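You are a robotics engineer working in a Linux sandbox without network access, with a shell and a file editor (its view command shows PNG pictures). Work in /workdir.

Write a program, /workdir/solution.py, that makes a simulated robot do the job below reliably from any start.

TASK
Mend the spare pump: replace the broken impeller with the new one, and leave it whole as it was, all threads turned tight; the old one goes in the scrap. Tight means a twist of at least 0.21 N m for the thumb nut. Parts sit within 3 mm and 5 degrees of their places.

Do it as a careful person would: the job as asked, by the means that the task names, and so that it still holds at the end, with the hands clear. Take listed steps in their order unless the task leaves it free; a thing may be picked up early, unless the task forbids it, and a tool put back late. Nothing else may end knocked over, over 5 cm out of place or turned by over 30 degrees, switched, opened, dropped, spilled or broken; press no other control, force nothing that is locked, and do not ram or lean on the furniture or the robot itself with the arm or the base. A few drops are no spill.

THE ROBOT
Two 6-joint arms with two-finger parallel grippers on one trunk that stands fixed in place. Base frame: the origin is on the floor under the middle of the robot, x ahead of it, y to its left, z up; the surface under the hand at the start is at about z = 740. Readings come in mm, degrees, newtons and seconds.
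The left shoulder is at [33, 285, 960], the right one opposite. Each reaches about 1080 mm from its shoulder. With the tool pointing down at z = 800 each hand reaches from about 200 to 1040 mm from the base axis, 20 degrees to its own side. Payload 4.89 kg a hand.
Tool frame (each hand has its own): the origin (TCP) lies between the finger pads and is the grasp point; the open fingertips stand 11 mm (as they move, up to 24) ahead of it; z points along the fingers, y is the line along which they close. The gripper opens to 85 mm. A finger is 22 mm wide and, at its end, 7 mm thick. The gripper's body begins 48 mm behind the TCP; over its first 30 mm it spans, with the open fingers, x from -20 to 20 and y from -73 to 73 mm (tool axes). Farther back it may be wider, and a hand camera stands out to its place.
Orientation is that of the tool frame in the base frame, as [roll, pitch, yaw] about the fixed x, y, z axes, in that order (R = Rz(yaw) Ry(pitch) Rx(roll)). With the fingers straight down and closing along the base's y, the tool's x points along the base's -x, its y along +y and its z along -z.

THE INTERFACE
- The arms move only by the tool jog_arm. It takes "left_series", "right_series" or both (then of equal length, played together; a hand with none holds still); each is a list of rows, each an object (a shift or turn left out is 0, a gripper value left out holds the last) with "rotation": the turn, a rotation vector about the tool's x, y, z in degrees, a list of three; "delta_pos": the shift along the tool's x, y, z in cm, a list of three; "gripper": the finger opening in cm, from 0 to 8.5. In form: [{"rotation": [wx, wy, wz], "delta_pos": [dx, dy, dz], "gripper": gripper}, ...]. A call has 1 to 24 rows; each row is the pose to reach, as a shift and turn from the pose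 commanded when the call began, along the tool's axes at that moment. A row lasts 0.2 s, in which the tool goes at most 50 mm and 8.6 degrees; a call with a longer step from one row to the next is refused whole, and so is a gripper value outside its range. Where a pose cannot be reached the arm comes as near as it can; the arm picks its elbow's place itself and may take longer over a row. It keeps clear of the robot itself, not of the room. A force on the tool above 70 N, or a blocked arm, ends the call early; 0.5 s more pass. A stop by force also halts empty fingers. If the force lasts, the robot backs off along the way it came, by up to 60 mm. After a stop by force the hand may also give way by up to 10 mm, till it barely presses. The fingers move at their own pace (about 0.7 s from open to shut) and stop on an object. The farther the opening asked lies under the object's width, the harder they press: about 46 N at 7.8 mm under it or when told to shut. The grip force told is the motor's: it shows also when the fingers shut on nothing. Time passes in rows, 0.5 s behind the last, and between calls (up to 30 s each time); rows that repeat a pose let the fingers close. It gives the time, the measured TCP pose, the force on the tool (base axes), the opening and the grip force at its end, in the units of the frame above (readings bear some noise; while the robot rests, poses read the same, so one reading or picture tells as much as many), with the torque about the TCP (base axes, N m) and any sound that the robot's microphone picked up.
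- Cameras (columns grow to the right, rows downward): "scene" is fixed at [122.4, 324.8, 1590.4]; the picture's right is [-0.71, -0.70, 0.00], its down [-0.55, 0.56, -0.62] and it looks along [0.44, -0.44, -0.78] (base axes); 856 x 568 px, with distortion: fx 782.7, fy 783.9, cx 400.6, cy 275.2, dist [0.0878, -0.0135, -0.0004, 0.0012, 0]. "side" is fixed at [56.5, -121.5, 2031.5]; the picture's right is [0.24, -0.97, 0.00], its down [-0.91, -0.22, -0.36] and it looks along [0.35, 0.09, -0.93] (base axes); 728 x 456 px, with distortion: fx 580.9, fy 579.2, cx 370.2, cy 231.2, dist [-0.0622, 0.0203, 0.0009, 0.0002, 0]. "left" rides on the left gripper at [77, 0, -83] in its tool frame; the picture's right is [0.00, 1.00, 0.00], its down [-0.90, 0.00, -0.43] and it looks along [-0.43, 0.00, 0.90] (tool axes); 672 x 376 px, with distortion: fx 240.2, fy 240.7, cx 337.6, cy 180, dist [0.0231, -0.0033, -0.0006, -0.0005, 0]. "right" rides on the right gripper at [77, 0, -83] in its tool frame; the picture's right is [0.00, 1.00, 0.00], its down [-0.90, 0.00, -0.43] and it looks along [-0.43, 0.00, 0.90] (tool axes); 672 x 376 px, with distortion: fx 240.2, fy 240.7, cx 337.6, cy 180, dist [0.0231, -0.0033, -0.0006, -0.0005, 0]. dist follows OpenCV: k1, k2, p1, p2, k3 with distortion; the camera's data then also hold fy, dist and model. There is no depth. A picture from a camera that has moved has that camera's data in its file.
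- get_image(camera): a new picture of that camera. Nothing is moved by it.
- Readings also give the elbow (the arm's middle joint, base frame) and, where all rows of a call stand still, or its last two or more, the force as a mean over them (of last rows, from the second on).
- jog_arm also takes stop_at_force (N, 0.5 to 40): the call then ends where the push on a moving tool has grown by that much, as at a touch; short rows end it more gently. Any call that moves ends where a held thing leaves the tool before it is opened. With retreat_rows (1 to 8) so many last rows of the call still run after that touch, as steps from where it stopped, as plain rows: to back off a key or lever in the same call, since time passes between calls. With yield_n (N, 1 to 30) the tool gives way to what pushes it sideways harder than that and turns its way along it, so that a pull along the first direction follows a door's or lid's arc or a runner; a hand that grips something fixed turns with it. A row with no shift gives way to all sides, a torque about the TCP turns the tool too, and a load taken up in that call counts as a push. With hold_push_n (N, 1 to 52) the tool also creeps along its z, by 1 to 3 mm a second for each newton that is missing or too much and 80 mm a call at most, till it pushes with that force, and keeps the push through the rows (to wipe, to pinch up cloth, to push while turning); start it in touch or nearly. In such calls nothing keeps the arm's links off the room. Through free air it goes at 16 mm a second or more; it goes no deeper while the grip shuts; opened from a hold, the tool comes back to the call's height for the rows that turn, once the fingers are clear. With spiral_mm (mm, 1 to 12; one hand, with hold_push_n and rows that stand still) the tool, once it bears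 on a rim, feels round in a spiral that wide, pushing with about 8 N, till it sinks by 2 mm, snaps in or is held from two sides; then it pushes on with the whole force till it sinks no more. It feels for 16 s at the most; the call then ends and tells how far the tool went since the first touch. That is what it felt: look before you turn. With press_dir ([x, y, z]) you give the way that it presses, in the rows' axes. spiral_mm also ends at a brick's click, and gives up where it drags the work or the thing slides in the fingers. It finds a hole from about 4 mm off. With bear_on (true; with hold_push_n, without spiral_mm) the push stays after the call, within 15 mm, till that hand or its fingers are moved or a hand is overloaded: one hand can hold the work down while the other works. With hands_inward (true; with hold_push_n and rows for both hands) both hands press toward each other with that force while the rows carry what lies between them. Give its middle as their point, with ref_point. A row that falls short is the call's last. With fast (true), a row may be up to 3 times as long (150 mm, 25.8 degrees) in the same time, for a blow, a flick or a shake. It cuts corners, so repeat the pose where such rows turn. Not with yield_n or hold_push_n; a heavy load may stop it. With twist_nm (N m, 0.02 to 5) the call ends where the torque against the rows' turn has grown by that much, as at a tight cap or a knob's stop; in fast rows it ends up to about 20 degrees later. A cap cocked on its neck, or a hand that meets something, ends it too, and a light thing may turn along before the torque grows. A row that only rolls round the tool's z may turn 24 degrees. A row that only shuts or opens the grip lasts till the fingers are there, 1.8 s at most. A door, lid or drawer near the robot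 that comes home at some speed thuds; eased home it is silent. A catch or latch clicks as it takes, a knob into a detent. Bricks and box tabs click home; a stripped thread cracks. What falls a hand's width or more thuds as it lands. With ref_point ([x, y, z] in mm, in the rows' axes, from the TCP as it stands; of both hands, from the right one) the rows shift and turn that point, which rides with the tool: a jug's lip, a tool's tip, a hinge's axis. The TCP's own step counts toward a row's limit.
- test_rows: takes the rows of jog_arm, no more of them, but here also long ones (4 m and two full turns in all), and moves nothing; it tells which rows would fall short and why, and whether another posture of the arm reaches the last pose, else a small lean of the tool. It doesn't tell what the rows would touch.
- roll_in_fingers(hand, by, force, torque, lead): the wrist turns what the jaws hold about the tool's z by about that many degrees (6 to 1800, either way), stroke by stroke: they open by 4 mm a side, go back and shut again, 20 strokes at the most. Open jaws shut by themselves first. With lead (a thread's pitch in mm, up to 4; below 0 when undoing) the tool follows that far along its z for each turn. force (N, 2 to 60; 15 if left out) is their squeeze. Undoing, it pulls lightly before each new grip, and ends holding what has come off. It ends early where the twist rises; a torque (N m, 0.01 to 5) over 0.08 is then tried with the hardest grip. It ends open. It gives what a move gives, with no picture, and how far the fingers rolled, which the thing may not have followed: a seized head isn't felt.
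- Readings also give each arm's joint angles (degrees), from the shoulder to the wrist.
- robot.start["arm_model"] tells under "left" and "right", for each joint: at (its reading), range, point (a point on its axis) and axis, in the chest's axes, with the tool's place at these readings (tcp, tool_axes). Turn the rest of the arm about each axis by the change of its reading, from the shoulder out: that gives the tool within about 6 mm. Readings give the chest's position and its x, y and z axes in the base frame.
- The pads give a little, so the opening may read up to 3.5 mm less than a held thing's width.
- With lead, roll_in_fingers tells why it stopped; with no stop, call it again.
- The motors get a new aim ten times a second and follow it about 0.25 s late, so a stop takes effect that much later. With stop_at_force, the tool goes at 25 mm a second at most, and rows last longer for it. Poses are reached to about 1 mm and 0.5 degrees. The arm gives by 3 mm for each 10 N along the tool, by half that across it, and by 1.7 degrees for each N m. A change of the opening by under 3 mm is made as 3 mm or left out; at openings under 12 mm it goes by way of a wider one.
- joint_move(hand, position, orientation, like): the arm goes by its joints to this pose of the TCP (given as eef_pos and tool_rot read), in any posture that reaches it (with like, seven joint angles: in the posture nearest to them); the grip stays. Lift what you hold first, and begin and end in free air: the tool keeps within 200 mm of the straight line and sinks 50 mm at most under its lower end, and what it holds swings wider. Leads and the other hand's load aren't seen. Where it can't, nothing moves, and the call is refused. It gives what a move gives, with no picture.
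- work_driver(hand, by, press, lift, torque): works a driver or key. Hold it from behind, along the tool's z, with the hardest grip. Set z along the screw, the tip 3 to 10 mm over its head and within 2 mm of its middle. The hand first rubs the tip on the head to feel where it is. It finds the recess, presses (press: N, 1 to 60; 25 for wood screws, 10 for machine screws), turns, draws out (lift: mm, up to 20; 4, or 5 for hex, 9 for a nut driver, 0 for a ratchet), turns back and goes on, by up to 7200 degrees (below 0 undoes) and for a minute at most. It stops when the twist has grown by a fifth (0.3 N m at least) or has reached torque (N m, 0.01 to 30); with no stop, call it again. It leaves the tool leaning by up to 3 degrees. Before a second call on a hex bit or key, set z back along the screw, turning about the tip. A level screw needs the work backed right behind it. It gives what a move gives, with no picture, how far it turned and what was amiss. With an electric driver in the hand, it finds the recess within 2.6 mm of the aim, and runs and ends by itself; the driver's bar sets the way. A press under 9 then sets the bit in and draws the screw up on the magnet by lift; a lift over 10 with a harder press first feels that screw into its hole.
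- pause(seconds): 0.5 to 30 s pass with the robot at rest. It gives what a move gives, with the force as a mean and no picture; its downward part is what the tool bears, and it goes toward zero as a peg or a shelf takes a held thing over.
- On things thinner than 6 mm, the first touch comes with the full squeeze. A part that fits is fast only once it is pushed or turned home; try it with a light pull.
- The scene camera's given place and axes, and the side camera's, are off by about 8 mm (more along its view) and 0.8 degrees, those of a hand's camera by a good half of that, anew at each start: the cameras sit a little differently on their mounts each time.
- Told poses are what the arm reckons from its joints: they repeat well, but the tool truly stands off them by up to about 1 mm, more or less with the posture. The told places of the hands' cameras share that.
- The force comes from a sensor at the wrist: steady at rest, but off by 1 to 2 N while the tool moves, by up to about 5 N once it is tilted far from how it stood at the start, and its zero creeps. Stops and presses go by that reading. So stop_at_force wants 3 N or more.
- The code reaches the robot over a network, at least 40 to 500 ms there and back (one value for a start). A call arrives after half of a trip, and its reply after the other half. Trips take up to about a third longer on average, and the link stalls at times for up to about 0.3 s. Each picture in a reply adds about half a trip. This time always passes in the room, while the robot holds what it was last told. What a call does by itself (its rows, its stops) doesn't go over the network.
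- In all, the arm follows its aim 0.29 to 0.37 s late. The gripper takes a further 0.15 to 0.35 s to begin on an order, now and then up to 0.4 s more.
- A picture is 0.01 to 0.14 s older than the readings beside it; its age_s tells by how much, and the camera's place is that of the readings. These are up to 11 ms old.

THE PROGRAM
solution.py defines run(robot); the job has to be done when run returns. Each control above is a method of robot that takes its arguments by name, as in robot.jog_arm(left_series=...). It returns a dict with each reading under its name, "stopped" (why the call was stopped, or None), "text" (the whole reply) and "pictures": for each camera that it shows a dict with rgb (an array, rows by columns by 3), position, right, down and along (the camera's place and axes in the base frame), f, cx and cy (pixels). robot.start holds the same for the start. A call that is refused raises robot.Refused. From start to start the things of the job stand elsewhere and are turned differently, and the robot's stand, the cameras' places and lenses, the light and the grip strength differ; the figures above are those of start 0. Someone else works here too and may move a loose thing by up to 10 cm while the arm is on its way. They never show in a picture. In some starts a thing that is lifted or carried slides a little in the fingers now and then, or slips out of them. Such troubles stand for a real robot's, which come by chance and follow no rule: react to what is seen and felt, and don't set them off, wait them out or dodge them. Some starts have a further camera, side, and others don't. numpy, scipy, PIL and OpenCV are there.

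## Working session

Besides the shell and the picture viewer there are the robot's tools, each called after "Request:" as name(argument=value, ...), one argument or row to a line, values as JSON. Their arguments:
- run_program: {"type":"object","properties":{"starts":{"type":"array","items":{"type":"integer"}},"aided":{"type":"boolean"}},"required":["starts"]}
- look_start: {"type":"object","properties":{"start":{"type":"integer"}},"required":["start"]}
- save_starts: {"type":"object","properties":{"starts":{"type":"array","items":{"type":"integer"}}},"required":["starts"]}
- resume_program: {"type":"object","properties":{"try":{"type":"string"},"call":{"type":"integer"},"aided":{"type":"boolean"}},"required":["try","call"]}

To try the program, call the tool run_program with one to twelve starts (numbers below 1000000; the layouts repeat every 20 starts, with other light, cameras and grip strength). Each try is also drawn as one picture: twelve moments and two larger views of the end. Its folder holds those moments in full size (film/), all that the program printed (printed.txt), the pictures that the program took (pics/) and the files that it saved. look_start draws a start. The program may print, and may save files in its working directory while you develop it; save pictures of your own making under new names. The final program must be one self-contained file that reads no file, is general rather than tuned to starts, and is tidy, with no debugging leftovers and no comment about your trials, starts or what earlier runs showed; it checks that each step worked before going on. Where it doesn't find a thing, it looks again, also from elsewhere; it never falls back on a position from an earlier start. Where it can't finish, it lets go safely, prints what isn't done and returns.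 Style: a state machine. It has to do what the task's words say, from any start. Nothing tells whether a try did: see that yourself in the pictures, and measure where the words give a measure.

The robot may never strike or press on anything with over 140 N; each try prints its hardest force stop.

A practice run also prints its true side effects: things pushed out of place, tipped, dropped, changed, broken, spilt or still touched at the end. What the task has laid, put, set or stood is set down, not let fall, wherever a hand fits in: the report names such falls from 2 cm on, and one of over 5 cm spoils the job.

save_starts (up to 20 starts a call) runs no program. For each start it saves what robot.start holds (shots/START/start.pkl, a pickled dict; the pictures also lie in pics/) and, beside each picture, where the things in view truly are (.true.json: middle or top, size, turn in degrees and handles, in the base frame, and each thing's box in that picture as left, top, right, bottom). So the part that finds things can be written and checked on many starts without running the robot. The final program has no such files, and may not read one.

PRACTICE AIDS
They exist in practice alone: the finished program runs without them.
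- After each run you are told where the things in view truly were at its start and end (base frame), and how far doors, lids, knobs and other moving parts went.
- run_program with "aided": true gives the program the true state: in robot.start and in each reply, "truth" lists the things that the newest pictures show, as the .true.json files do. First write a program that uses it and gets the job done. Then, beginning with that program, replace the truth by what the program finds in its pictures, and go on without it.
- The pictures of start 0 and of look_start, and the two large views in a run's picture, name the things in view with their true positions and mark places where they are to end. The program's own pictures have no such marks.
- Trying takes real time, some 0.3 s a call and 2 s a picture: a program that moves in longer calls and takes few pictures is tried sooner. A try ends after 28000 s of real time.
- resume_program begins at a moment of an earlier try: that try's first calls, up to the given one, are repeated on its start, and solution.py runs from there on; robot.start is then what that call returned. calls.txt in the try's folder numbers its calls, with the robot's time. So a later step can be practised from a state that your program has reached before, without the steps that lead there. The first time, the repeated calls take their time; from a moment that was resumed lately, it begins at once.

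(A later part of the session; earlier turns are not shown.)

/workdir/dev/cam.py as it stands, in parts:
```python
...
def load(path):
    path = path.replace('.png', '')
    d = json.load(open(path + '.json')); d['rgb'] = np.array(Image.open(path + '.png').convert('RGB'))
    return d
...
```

View /workdir/v/a.png

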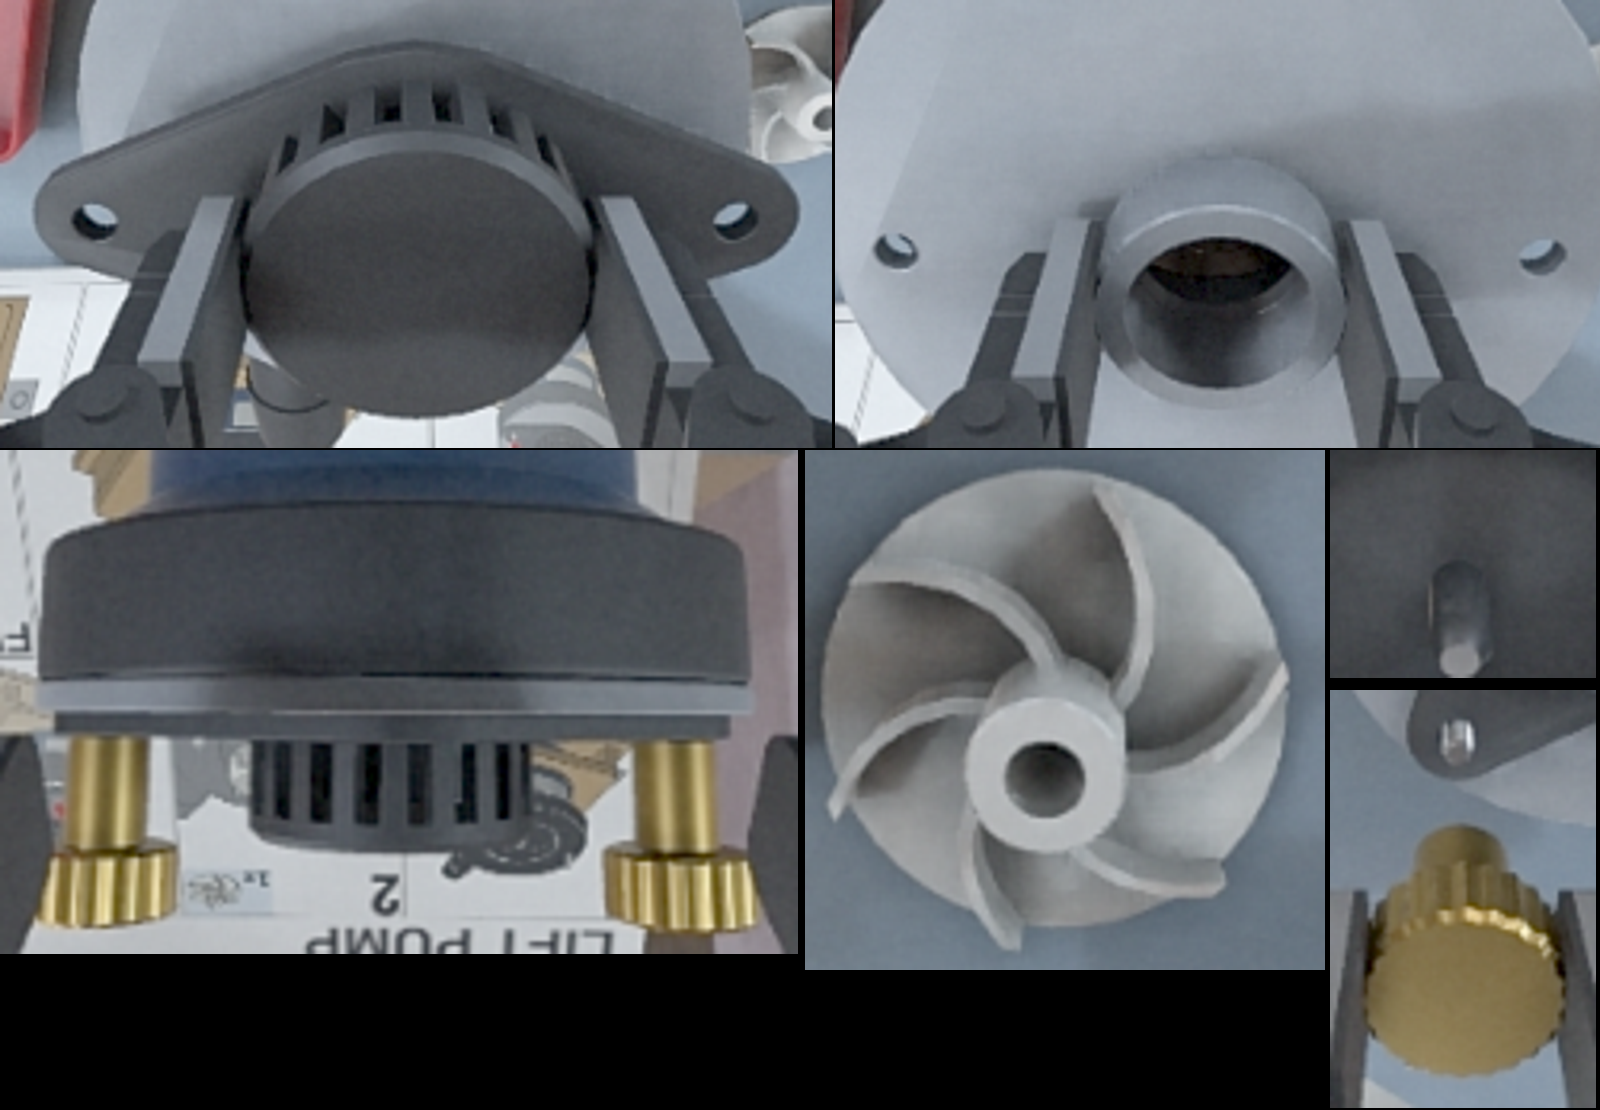

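```bash
cd /workdir; ls; ls dev runs shots; cat dev/base.py; cat dev/cam.py; cat dev/mont.py
```

```text
dev
pics
runs
shots
solution.py
start0
v
dev:
base.py
cam.py
e1.py
e2.py
e3.py
e4.py
e5.py
e6.py
e7.py
e8.py
e9.py
mont.py

runs:
002_start0
003_start0
004_start0
005_start0
006_start0
007_start0
008_start0
009_start1
009_start2
009_start3
009_start4
010_start0
010_start1
010_start2
010_start3
010_start4
010_start5
010_start6
010_start7
010_start8
010_start9
011_start0
011_start5
012_start11
012_start14
012_start15
012_start17
012_start19
012_start3
012_start4
012_start9

shots:
0
1
10
11
12
13
14
15
16
17
18
19
2
3
4
5
6
7
8
9
import numpy as np, cv2
from scipy.spatial.transform import Rotation as Rot

def down(yaw=0.0, pitch=0.0):
    return (Rot.from_euler('z', yaw, degrees=True) * Rot.from_euler('y', 180 - pitch, degrees=True)).as_matrix()

class Arm:
    def __init__(s, robot, side):
        s.robot, s.side = robot, side
        s.take(robot.start)
    def take(s, r):
        s.r = r
        k = s.side
        s.p = np.array(r[k + '_eef_pos'], float)
        s.R = Rot.from_euler('xyz', r[k + '_tool_rot'], degrees=True).as_matrix()
        s.f = np.array(r[k + '_wrist_force'], float)
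        s.t = np.array(r[k + '_torque'], float)
        s.w = r[k + '_grip_width']; s.g = r[k + '_finger_force']
        j = r[k + '_joint angles']
        guess = (j[6] - j[0]) * (1 if k == 'left' else -1)
        yaw = np.degrees(np.arctan2(-s.R[0, 1], s.R[1, 1]))
        s.yaw = guess + (yaw - guess + 180) % 360 - 180
        return r
    def show(s, tag=''):
        r = s.r
        print(tag, 't', r['time'], 'p', s.p, 'rot', r[s.side + '_tool_rot'][:2], 'yaw %.1f' % s.yaw, 'F', s.f, 'T', s.t, 'w', s.w, 'g', s.g, r['stopped'] or '', [l for l in r['text'].split('\n') if not l.startswith(('left', 'right', 'chest', 'time', 'stopped'))] or '', flush=True)
    def jog(s, rows, **kw):
        return s.take(s.robot.jog_arm(**{s.side + '_series': rows}, **kw))
    def move(s, p=None, yaw=None, pitch=0, grip=None, step=40, turn=8, hold=0, **kw):
        p = s.p if p is None else np.array(p, float)
        yaw = s.yaw if yaw is None else yaw
        while True:
            d = s.R.T @ (p - s.p)
            lean0 = Rot.from_matrix(down(s.yaw).T @ s.R).as_rotvec(degrees=True)
            lean1 = Rot.from_matrix(down(0).T @ down(0, pitch)).as_rotvec(degrees=True)
            ang = np.hypot(yaw - s.yaw, np.linalg.norm(lean1 - lean0))
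            n = max(1, int(np.ceil(max(np.linalg.norm(d) / step, ang / turn))))
            m = min(n, 21 if n > 21 else 24 - hold)
            rows = []
            for i in range(m):
                a = (i + 1) / n
                R = down(s.yaw + a * (yaw - s.yaw)) @ Rot.from_rotvec(lean0 + a * (lean1 - lean0), degrees=True).as_matrix()
                rows.append(dict(delta_pos=list(d * a / 10), rotation=list(Rot.from_matrix(s.R.T @ R).as_rotvec(degrees=True))))
            if m == n: rows += [dict(rows[-1]) for _ in range(hold)]
            if grip is not None:
                for r in rows: r['gripper'] = grip / 10
            r = s.jog(rows, **kw)
            if m == n or r['stopped']: return r
    def exact(s, p, yaw, **kw):
        s.move(p, yaw, hold=2, **kw)
        for i in range(2):
            if np.linalg.norm(s.p - p) < 0.3 and abs(s.yaw - yaw) < 0.2: break
            s.move(p, yaw, hold=2)
    def grip(s, w, n=1):
        return s.jog([dict(gripper=w / 10)] * n)
    def pic(s, cam=None):
        r = s.robot.get_image(camera=cam or s.side)
        s.last = r
        return r['pictures'][cam or s.side]
def truth(r, names=('nut','impeller','cover','strainer')):
    for t in r.get('truth', []):
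        if any(n in t['name'] for n in names): print('   ', t['name'], t.get('centre', t.get('top')), t.get('yaw'), t.get('tilt'), t.get('foot_top_z'), t.get('size'))
import json, numpy as np, cv2
from PIL import Image
def load(path):
    path = path.replace('.png', '')
    d = json.load(open(path + '.json')); d['rgb'] = np.array(Image.open(path + '.png').convert('RGB'))
    return d
def axes(c): return np.array([c['right'], c['down'], c['along']], float)
def project(c, P):
    q = (np.asarray(P, float) - c['position']) @ axes(c).T
    x, y = q[..., 0] / q[..., 2], q[..., 1] / q[..., 2]
    k1, k2, p1, p2, k3 = c['dist']; r2 = x * x + y * y
    s = 1 + k1 * r2 + k2 * r2 ** 2 + k3 * r2 ** 3
    return np.stack([c['cx'] + c['f'] * (x * s + 2 * p1 * x * y + p2 * (r2 + 2 * x * x)), c['cy'] + c['fy'] * (y * s + p1 * (r2 + 2 * y * y) + 2 * p2 * x * y)], -1)
def ortho(c, cx, cy, z, half, res):
    n = int(2 * half / res)
    g = (np.arange(n) - (n - 1) / 2) * res
    X, Y = np.meshgrid(cx - g, cy - g, indexing='ij')
    uv = project(c, np.stack([X, Y, np.full_like(X, z)], -1)).astype(np.float32)
    return cv2.remap(c['rgb'], uv[..., 0], uv[..., 1], cv2.INTER_CUBIC)
def grid(im, cx, cy, half, res, step):
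    im = im.copy(); n = im.shape[0]
    for k in range(-int(half // step), int(half // step) + 1):
        i = int(round((n - 1) / 2 - k * step / res))
        o = im.copy(); cv2.line(o, (0, i), (n, i), (255, 255, 0), 1); cv2.line(o, (i, 0), (i, n), (255, 255, 0), 1)
        im = cv2.addWeighted(im, .7, o, .3, 0)
        cv2.putText(im, str(k * step), (2, i - 2), 0, .35, (255, 255, 0)); cv2.putText(im, str(k * step), (i + 2, 10), 0, .35, (255, 255, 0))
    return im
import sys
from PIL import Image, ImageDraw
def mont(files, out='v/a.png', cols=2, scale=1.0, crop=None):
    ims=[Image.open(f).convert('RGB') for f in files]
    if crop: ims=[i.crop(crop) for i in ims]
    w,h=int(ims[0].width*scale),int(ims[0].height*scale)
    M=Image.new('RGB',(w*cols,h*((len(ims)+cols-1)//cols)))
    for i,im in enumerate(ims):
        im=im.resize((w,h),Image.LANCZOS); ImageDraw.Draw(im).text((3,3),files[i].split('/')[-1],fill=(255,255,0))
        M.paste(im,((i%cols)*w,(i//cols)*h))
    M.save(out)
if __name__=='__main__':
    out,cols,scale,crop=sys.argv[1:5]
    mont(sys.argv[5:],out,int(cols),float(scale),None if crop=='-' else tuple(map(int,crop.split(','))))
```

```bash
cd /workdir; cat dev/e9.py; echo ------; cat dev/e7.py; echo -----; cat dev/e6.py; for d in runs/00[2-8]*; do echo $d; ls $d/pics | grep png | tr '\n' ' '; echo; done
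```

```text
class Spy:
    def __init__(s, robot):
        s._t = {}; s._r = robot; s.start = robot.start; s.Refused = robot.Refused; s.prev = {}; s.n = 0; s.rel = None; s.see(robot.start)
    def see(s, r):
        s.truth = {**getattr(s, '_t', {}), **{t['name']: t for t in r['truth']}}; s._t = s.truth
        if 'left_eef_pos' not in r: return
        p = np.array(r['left_eef_pos'])
        for t in r['truth']:
            if 'centre' not in t or 'brick' in t['name'] or 'plate' in t['name'] or 'nut' in t['name'] or 'leaf' in t['name']: continue
            c = np.array(t['centre']); k = t['name']
            if k == 'new impeller' and r['left_finger_force'] > 10 and r['left_grip_width'] > 5:
                rel = c - p
                if s.rel is None or np.abs(rel - s.rel[0]).max() > 1.5 or abs(t['tilt'] - s.rel[1]) > 1.5:
                    print(' #', s.n, r['time'], 'inhand', rel.round(1), t['tilt'], t['yaw'], 'w', r['left_grip_width'], 'tcp', p); s.rel = (rel, t['tilt'])
            elif k in s.prev and np.abs(c - s.prev[k]).max() > 2:
                print(' #', s.n, r['time'], 'MOVED', k, s.prev[k], '->', c, t['tilt'], t['yaw'], 'tcp', p)
            s.prev[k] = c
        if r['stopped'] and 'changed by' not in r['stopped']: print(' #', s.n, r['time'], r['stopped'], r.get('heard'), p)
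    def __getattr__(s, name):
        def f(**kw):
            r = getattr(s._r, name)(**kw); s.n += 1; s.see(r); return r
        return f
def run(robot):
    robot = Spy(robot)
    L = Arm(robot, 'left'); Rr = Arm(robot, 'right')
    c = np.array(robot.truth['pump cover']['centre'])
    imp = lambda: np.array(robot.prev['new impeller'])
    for k in range(3):
        for a in range(3):
            t = imp()
            L.move([t[0], t[1], 900], 0, grip=34); 
            if a == 0: L.pic()
            L.move([t[0], t[1], 805], 0, hold=1)
            if np.linalg.norm(imp() - t) < 2: break
        if robot.truth['new impeller']['tilt'] > 5 or t[2] < 740: print('tipped'); return
        L.move([t[0], t[1], 778], 0, step=8, hold=1); L.grip(0)
        path = [[t[0], t[1], 790], [t[0], t[1], 830], [t[0], t[1], 900], [t[0], t[1], 970], [c[0] - 140, c[1] + 170, 970], [c[0] - 140, c[1], 970], [c[0] - 140, c[1], 850], [c[0] - 140, c[1] + 170, 850], [c[0] - 100, c[1] + 170, 800]]
        for q in path:
            L.move(q, 0)
            if L.w < 5: break
        if L.w > 5:
            L.move(L.p - [0, 0, 25], 0, step=4, stop_at_force=3)
        L.grip(34); L.move([L.p[0], L.p[1], max(L.p[2], 850)], 0); robot.rel = None
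------
def tr(L, name):
    L.pic(); 
    for t in L.last['truth']:
        if name in t['name'] and np.linalg.norm(np.array(t['centre']) - L.p) < 80: print('     rel', t['name'], np.round(np.array(t['centre']) - L.p, 1), t['centre'], t['yaw'], t['tilt'])
def take(L, xy, z, w, yaw=0):
    L.move([L.p[0], L.p[1], max(L.p[2], 980)], L.yaw)
    L.move([xy[0], xy[1], 980], yaw, grip=w)
    L.exact([xy[0], xy[1], z + 25], yaw)
    L.move([xy[0], xy[1], z], yaw, step=4, stop_at_force=4); L.show('at')
    L.grip(0); L.show('gripped')
    L.move([xy[0], xy[1], z + 20], yaw, step=7)
    L.move([xy[0], xy[1], 970], yaw)
def run(robot):
    L = Arm(robot, 'left'); L.show()
    take(L, [575, 165], 778, 32); tr(L, 'new imp')
    L.move([520, 10, 970], 0); L.exact([520, 10, 930], 0); tr(L, 'new imp')
    L.move([520, 10, 900], 0, step=2, stop_at_force=3); L.show('touch')
    for k in range(4):
        L.move([520, 10, L.p[2] - 6], 0, step=1.5, stop_at_force=25, hold=2); L.show('push')
    tr(L, 'new imp')
    L.grip(32); L.move(L.p + [0, 0, 25], step=8); tr(L, 'new imp')
    take(L, [690, 207], 770, 55, -1); tr(L, 'cover')
    L.move([520, 10, 970], 0); L.exact([520, 10, 936], 0); tr(L, 'cover')
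    L.move([520, 10, 905], 0, step=2, stop_at_force=4); L.show('touch'); tr(L, 'cover')
    L.grip(55); L.move(L.p + [0, 0, 25], step=8); tr(L, 'cover')
    take(L, [400, 191], 771, 70, 0); tr(L, 'strainer')
    L.move([520, 10, 970], 0); L.exact([520, 10, 938], 0); tr(L, 'strainer')
    L.move([520, 10, 910], 0, step=2, stop_at_force=4); L.show('touch'); tr(L, 'strainer')
    L.grip(70); L.move(L.p + [0, 0, 25], step=8); tr(L, 'strainer')
    take(L, [380, 60.6], 784, 42, 0); tr(L, 'nut')
    L.move([520, 66, 970], 110); L.exact([520, 66.3, 950], 110); tr(L, 'nut')
    L.move([520, 66.3, 935], 110, step=1, stop_at_force=3); L.show('touch'); tr(L, 'nut')
    L.move(L.p - [0, 0, 1], 110)
    for k in range(11):
        rows = [dict(gripper=2.0)] + [dict(rotation=[0, 0, 23 * i]) for i in range(1, 12)]
        L.jog(rows + [rows[-1]], twist_nm=0.12); L.show('turned'); tr(L, 'nut')
        if L.r['stopped']: break
        rows = [dict(gripper=3.8)] + [dict(rotation=[0, 0, -23 * i]) for i in range(1, 12)] + [dict(rotation=[0, 0, -253], delta_pos=[0, 0, 0.07])]
        L.jog(rows)
    L.grip(0)
    for k in range(8):
        L.jog([dict(rotation=[0, 0, 2])] * 3); L.show('more'); truth(L.r, ('nut',))
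        if abs(L.t[2]) > 0.33: break
    L.grip(40); L.move(L.p + [0, 0, 25], step=8); tr(L, 'nut')
-----
def setdown(L, xy, zfree, yaw, w):
    L.move([xy[0], xy[1], L.p[2]], yaw)
    L.exact([xy[0], xy[1], zfree + 6], yaw); L.show('above')
    L.move([xy[0], xy[1], zfree - 4], yaw, step=1.5, stop_at_force=3); L.show('touch')
    L.grip(w); L.show('open')
    L.move(L.p + [0, 0, 50], yaw, step=15); L.pic(); truth(L.last)
def run(robot):
    L = Arm(robot, 'left'); L.show()
    L.exact([520, 10, 940], 0, grip=55)
    L.exact([520, 10, 910], 0, step=10); L.show('at cover')
    L.grip(0); L.show('gripped'); L.pic()
    L.move(L.p + [0, 0, 20], step=3); L.show('lift'); L.pic()
    L.move(L.p + [0, 0, 50], step=10); L.show('lift'); L.pic(); truth(L.last, ('cover',))
    L.move([690, 207, 1010], 0)
    setdown(L, [690, 207], 740 + 30, 0, 55)
    L.move([690, 207, 1010], 0)
    L.exact([520, 10, 990], 0, grip=85); L.pic()
    L.exact([520, 10, 930], 0); L.pic()
    L.exact([520, 10, 930], 90); L.pic(); truth(L.last, ('impeller',))
    L.exact([520, 10, 930], 0, grip=30); L.pic()
    L.move([520, 10, 900], 0, step=2, stop_at_force=4); L.show('at hub')
    L.grip(0); L.show('gripped'); L.pic()
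    for k in range(6):
        L.move(L.p + [0, 0, 4], step=2, hold=2); L.show('lift')
    L.move(L.p + [0, 0, 30], step=5, hold=2); L.show('lift'); L.pic(); truth(L.last, ('impeller',))
    L.move([520, 10, 1000], 0)
    setdown(L, [525, -182], 744 + 38, 0, 40)
    L.move([525, -182, 1000], 0)
    L.exact([520, 10, 980], 0, grip=85); L.pic()
    L.exact([520, 10, 920], 0); L.pic()
    L.exact([520, 10, 920], 90); L.pic()
runs/002_start0
000_left.png 000_right.png 000_scene.png 000_side.png 003_left.png 006_left.png 008_left.png 011_left.png 013_left.png 016_left.png 018_left.png 022_left.png 024_left.png 026_left.png 030_left.png 032_left.png 
runs/003_start0
000_left.png 000_right.png 000_scene.png 000_side.png 005_left.png 007_left.png 010_left.png 013_left.png 016_left.png 019_left.png 022_left.png 024_left.png 
runs/004_start0
023_left.png 027_left.png 029_left.png 030_scene.png 
runs/005_start0
032_scene.png 042_left.png 070_left.png 085_left.png 091_left.png 093_left.png 097_left.png 106_left.png 108_left.png 110_left.png 
runs/006_start0
072_left.png 089_left.png 093_left.png 097_left.png 101_left.png 109_left.png 111_left.png 113_left.png 123_left.png 128_left.png 132_left.png 137_left.png 
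runs/007_start0
138_left.png 147_left.png 149_left.png 151_left.png 160_left.png 166_left.png 168_left.png 172_left.png 176_left.png 179_left.png 188_left.png 197_left.png 203_left.png 207_left.png 211_left.png 
runs/008_start0
212_left.png 223_left.png 228_left.png 235_left.png 238_left.png 248_left.png 253_left.png 256_left.png 259_left.png 269_left.png 274_left.png 276_left.png 280_left.png 290_left.png 295_left.png 297_left.png 300_left.png 304_left.png 307_left.png 310_left.png 313_left.png 317_left.png 320_left.png 323_left.png 326_left.png 329_left.png 342_left.png 
```

```bash
cd /workdir; python3 dev/mont.py v/a.png 3 0.9 - runs/002_start0/pics/0{03,06,08,11,13,16,18,22,24,26,30,32}_left.png; for f in runs/002_start0/pics/0*_left.json; do python3 -c "
import json,sys
d=json.load(open('$f')); print('$f'[-13:], d['position'], d['along'])"; done; cat shots/0/pics/000_left.true.json | head -c 3000; ls shots/0 shots/0/pics
```

```text
000_left.json [451.7, 188.8, 1243.3] [0.4298, -0.0015, -0.9029]
003_left.json [443.7, 10.3, 1182.1] [0.4299, -0.0014, -0.9029]
006_left.json [443.4, 11.0, 1072.7] [0.4298, -0.0014, -0.9029]
008_left.json [444.2, 10.0, 1032.1] [0.4296, -0.0013, -0.903]
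011_left.json [519.2, -66.3, 1063.1] [0.0012, 0.4299, -0.9029]
013_left.json [584.0, -31.9, 1062.4] [-0.363, 0.2323, -0.9024]
016_left.json [472.9, -79.5, 1052.7] [0.8251, -0.0029, -0.565]
018_left.json [532.9, 30.6, 1022.1] [0.8248, -0.0028, -0.5654]
022_left.json [498.3, 165.9, 983.0] [0.4225, 0.0035, -0.9064]
024_left.json [499.3, 165.4, 901.5] [0.4293, -0.0022, -0.9032]
026_left.json [538.2, 176.0, 882.6] [0.4357, -0.0021, -0.9001]
030_left.json [319.2, 9.7, 1014.6] [0.9073, 0.0022, -0.4205]
032_left.json [319.2, 9.5, 885.2] [0.9858, 0.0006, -0.168]
{"time_s": 0.0, "things": [{"name": "new impeller", "centre": [575.0, 165.0, 754.0], "size": [70.0, 70.0, 29.0], "yaw": 178.0, "tilt": 0, "foot_top_z": [740.0, 769.0], "box": [313, 114, 346, 149]}, {"name": "pump cover", "centre": [520.0, 10.0, 890.0], "size": [136.0, 136.0, 21.0], "yaw": -90.0, "tilt": 0, "foot_top_z": [880.0, 901.0], "box": [172, 67, 267, 162]}, {"name": "intake strainer", "centre": [520.0, 10.0, 897.0], "size": [134.0, 66.0, 24.0], "yaw": -90.0, "tilt": 0, "foot_top_z": [885.0, 909.0], "box": [174, 94, 266, 142]}, {"name": "thumb nut", "centre": [520.0, 66.0, 907.0], "size": [28.0, 28.0, 34.0], "yaw": -90.0, "tilt": 0, "foot_top_z": [890.0, 924.0], "box": [239, 112, 263, 135]}, {"name": "thumb nut", "centre": [520.0, -46.0, 907.0], "size": [28.0, 28.0, 34.0], "yaw": -90.0, "tilt": 0, "foot_top_z": [890.0, 924.0], "box": [153, 111, 186, 135]}, {"name": "scrap", "top": [525.0, -182.0, 744.0], "size": [114.0, 114.0], "yaw": -107.0}, {"name": "scrap tray", "centre": [525.0, -182.0, 752.0], "size": [120.0, 120.0, 25.0], "yaw": -107.0, "tilt": 0, "foot_top_z": [740.0, 765.0], "box": [111, 66, 186, 144]}, {"name": "red two-by-two brick", "centre": [541.0, -299.0, 752.0], "size": [32.0, 32.0, 23.0], "yaw": 91.0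, "tilt": 0, "foot_top_z": [740.0, 763.0], "box": [80, 105, 112, 124]}, {"name": "black round brick", "centre": [536.0, -354.0, 752.0], "size": [16.0, 16.0, 23.0], "yaw": 87.0, "tilt": 0, "foot_top_z": [740.0, 763.0], "box": [57, 107, 76, 117]}, {"name": "white two-by-two building plate", "centre": [426.0, -303.0, 745.0], "size": [32.0, 32.0, 11.0], "yaw": 91.0, "tilt": 0, "foot_top_z": [740.0, 751.0], "box": [53, 38, 83, 59]}, {"name": "yellow two-by-ten building plate", "centre": [483.0, -367.0, 745.0], "size": [160.0, 32.0, 11.0], "yaw": -88.0, "tilt": 0, "foot_top_z": [740.0, 751.0], "box": [0, 72, 97, 94]}, {"name": "black round brick", "centre": [425.0, -361.0, 752.0], "size": [32.0, 32.0, 23.0], "yaw": 85.0, "tilt": 0, "foot_top_z": [740.0, 763.0], "box": [12, 37, 47, 58]}, {"name": "leaflet", "centre": [760.0, -80.0, 873.0], "size": [420.0, 193.0, 265.0], "yaw": -89.0, "tilt": 0, "foot_top_z": [740.0, 1005.0], "box": [28, 169, 319, 330]}, {"name": "green two-by-four brick", "centre": [368.0, -318.0, 752.0], "size": [64.0, 32.0, 23.0], "yaw": -89.0, "tilt": 0, "foot_top_z": [740.0, 763.0], "box": [7, -6, 68, 21]}, {"name": "black two-by-two brick", "centre": [543.0, -405.0, 752.0], "size": [32.0, 32.0, 23.0], "yaw": 92.0, "tilt": 0, "foot_top_z": [740.0, 763.0], "box": [23, 106, 60, 125]}, {"name": "blue two-by-two sloped brick", "centre": [425.0, -419.0, 752.0], "size": [32.0, 32.0, 23.0], "yaw": -89.0, "tilt": 0, "foot_top_z": [740.0, 763.0], "box": [-15, 35, 18, 57]}]}shots/0:
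pics
start.pkl

shots/0/pics:
000_left.json
000_left.png
000_left.true.json
000_right.json
000_right.png
000_right.true.json
000_scene.json
000_scene.png
000_scene.true.json
000_side.json
000_side.png
000_side.true.json
```

View /workdir/v/a.png

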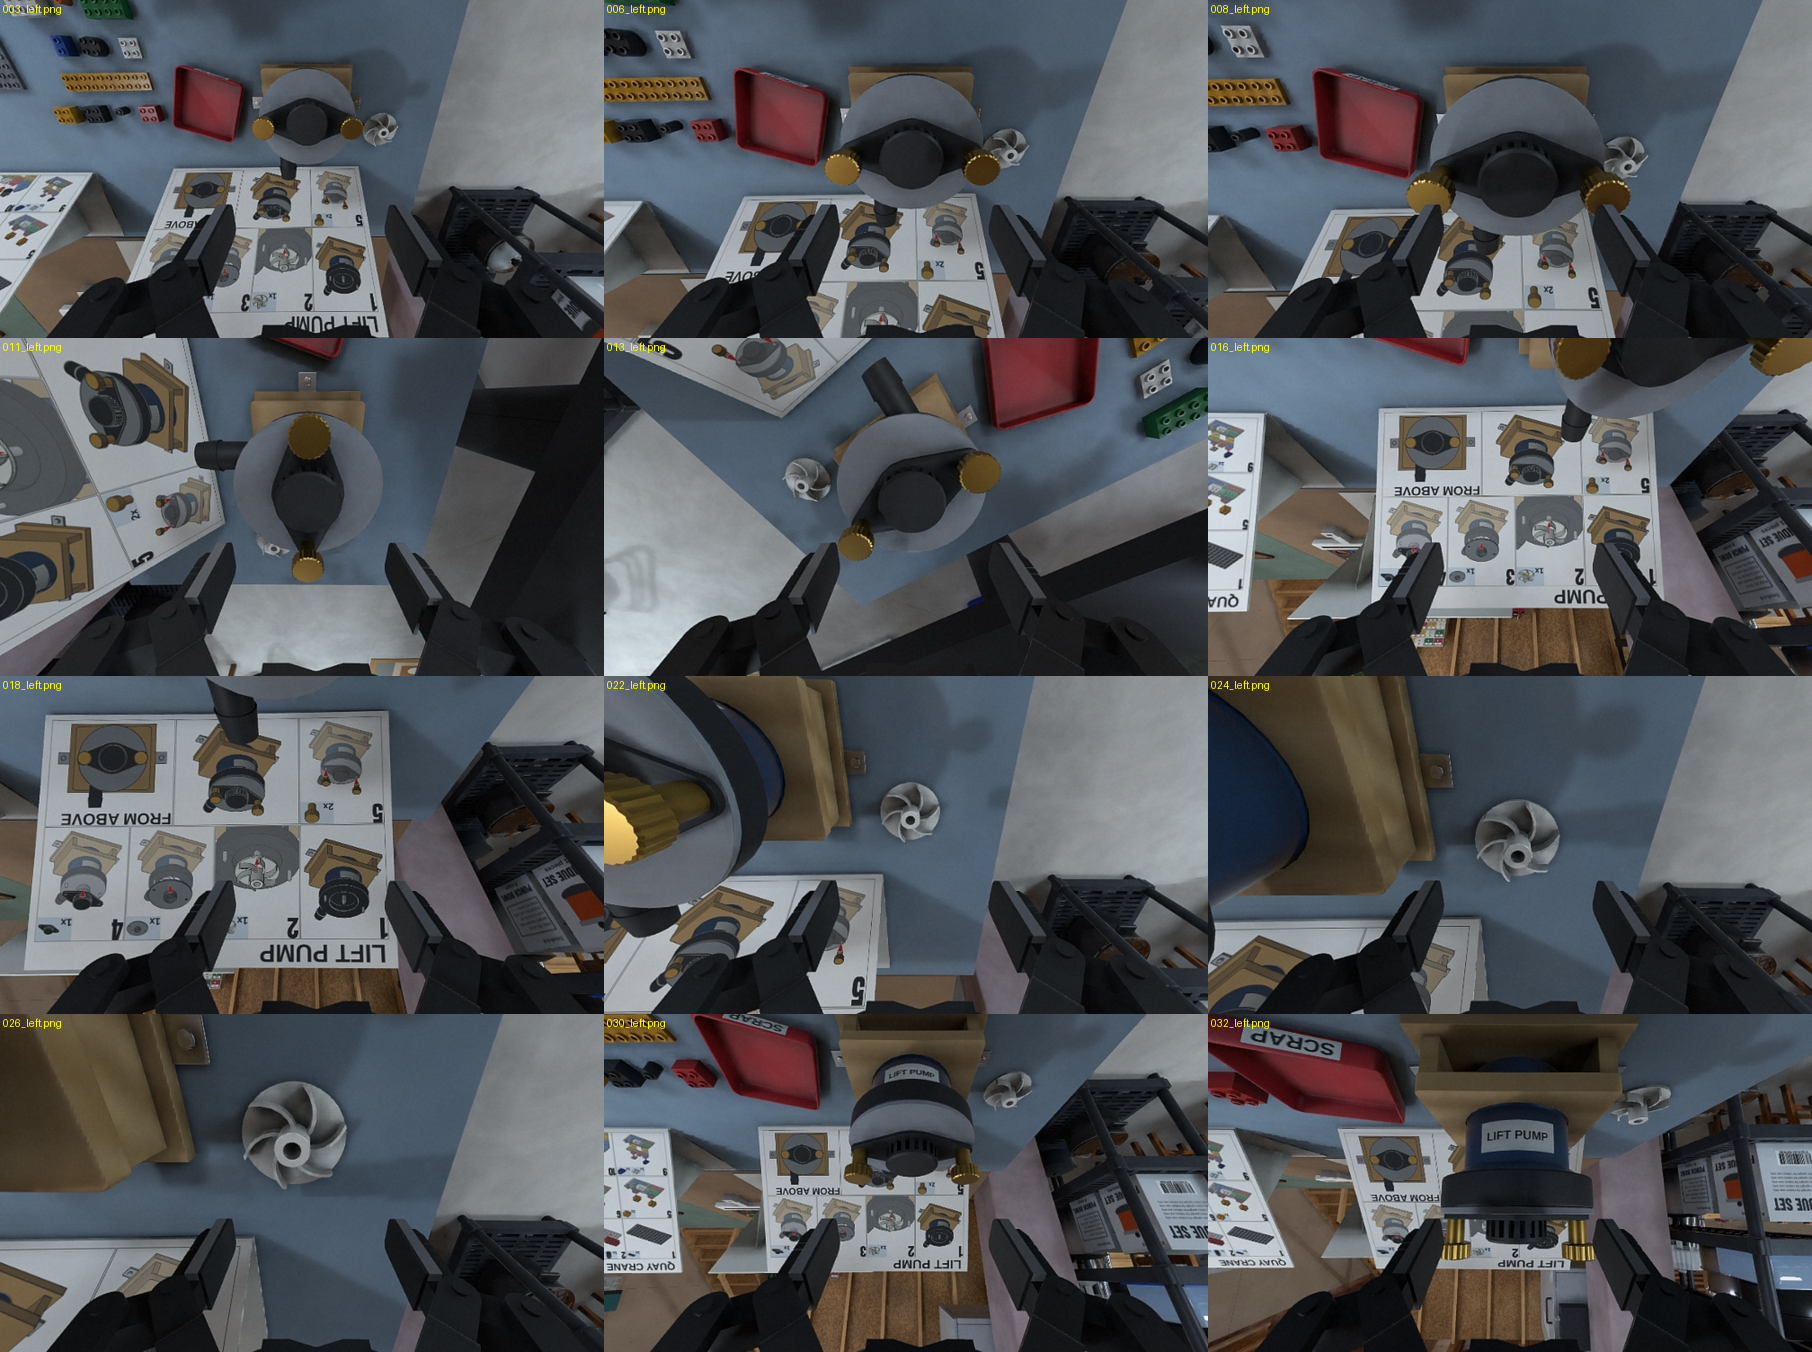

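```bash
cd /workdir; python3 dev/mont.py v/a.png 4 1.15 120,20,560,330 runs/006_start0/pics/*_left.png runs/007_start0/pics/1{47,49,60,66}_left.png; python3 dev/mont.py v/b.png 4 1.15 120,20,560,330 runs/007_start0/pics/{168,176,179,188,197,203,207}_left.png runs/008_start0/pics/{223,228,238,248,253,269,276,290,295}_left.png
```

```text
(no output)
```

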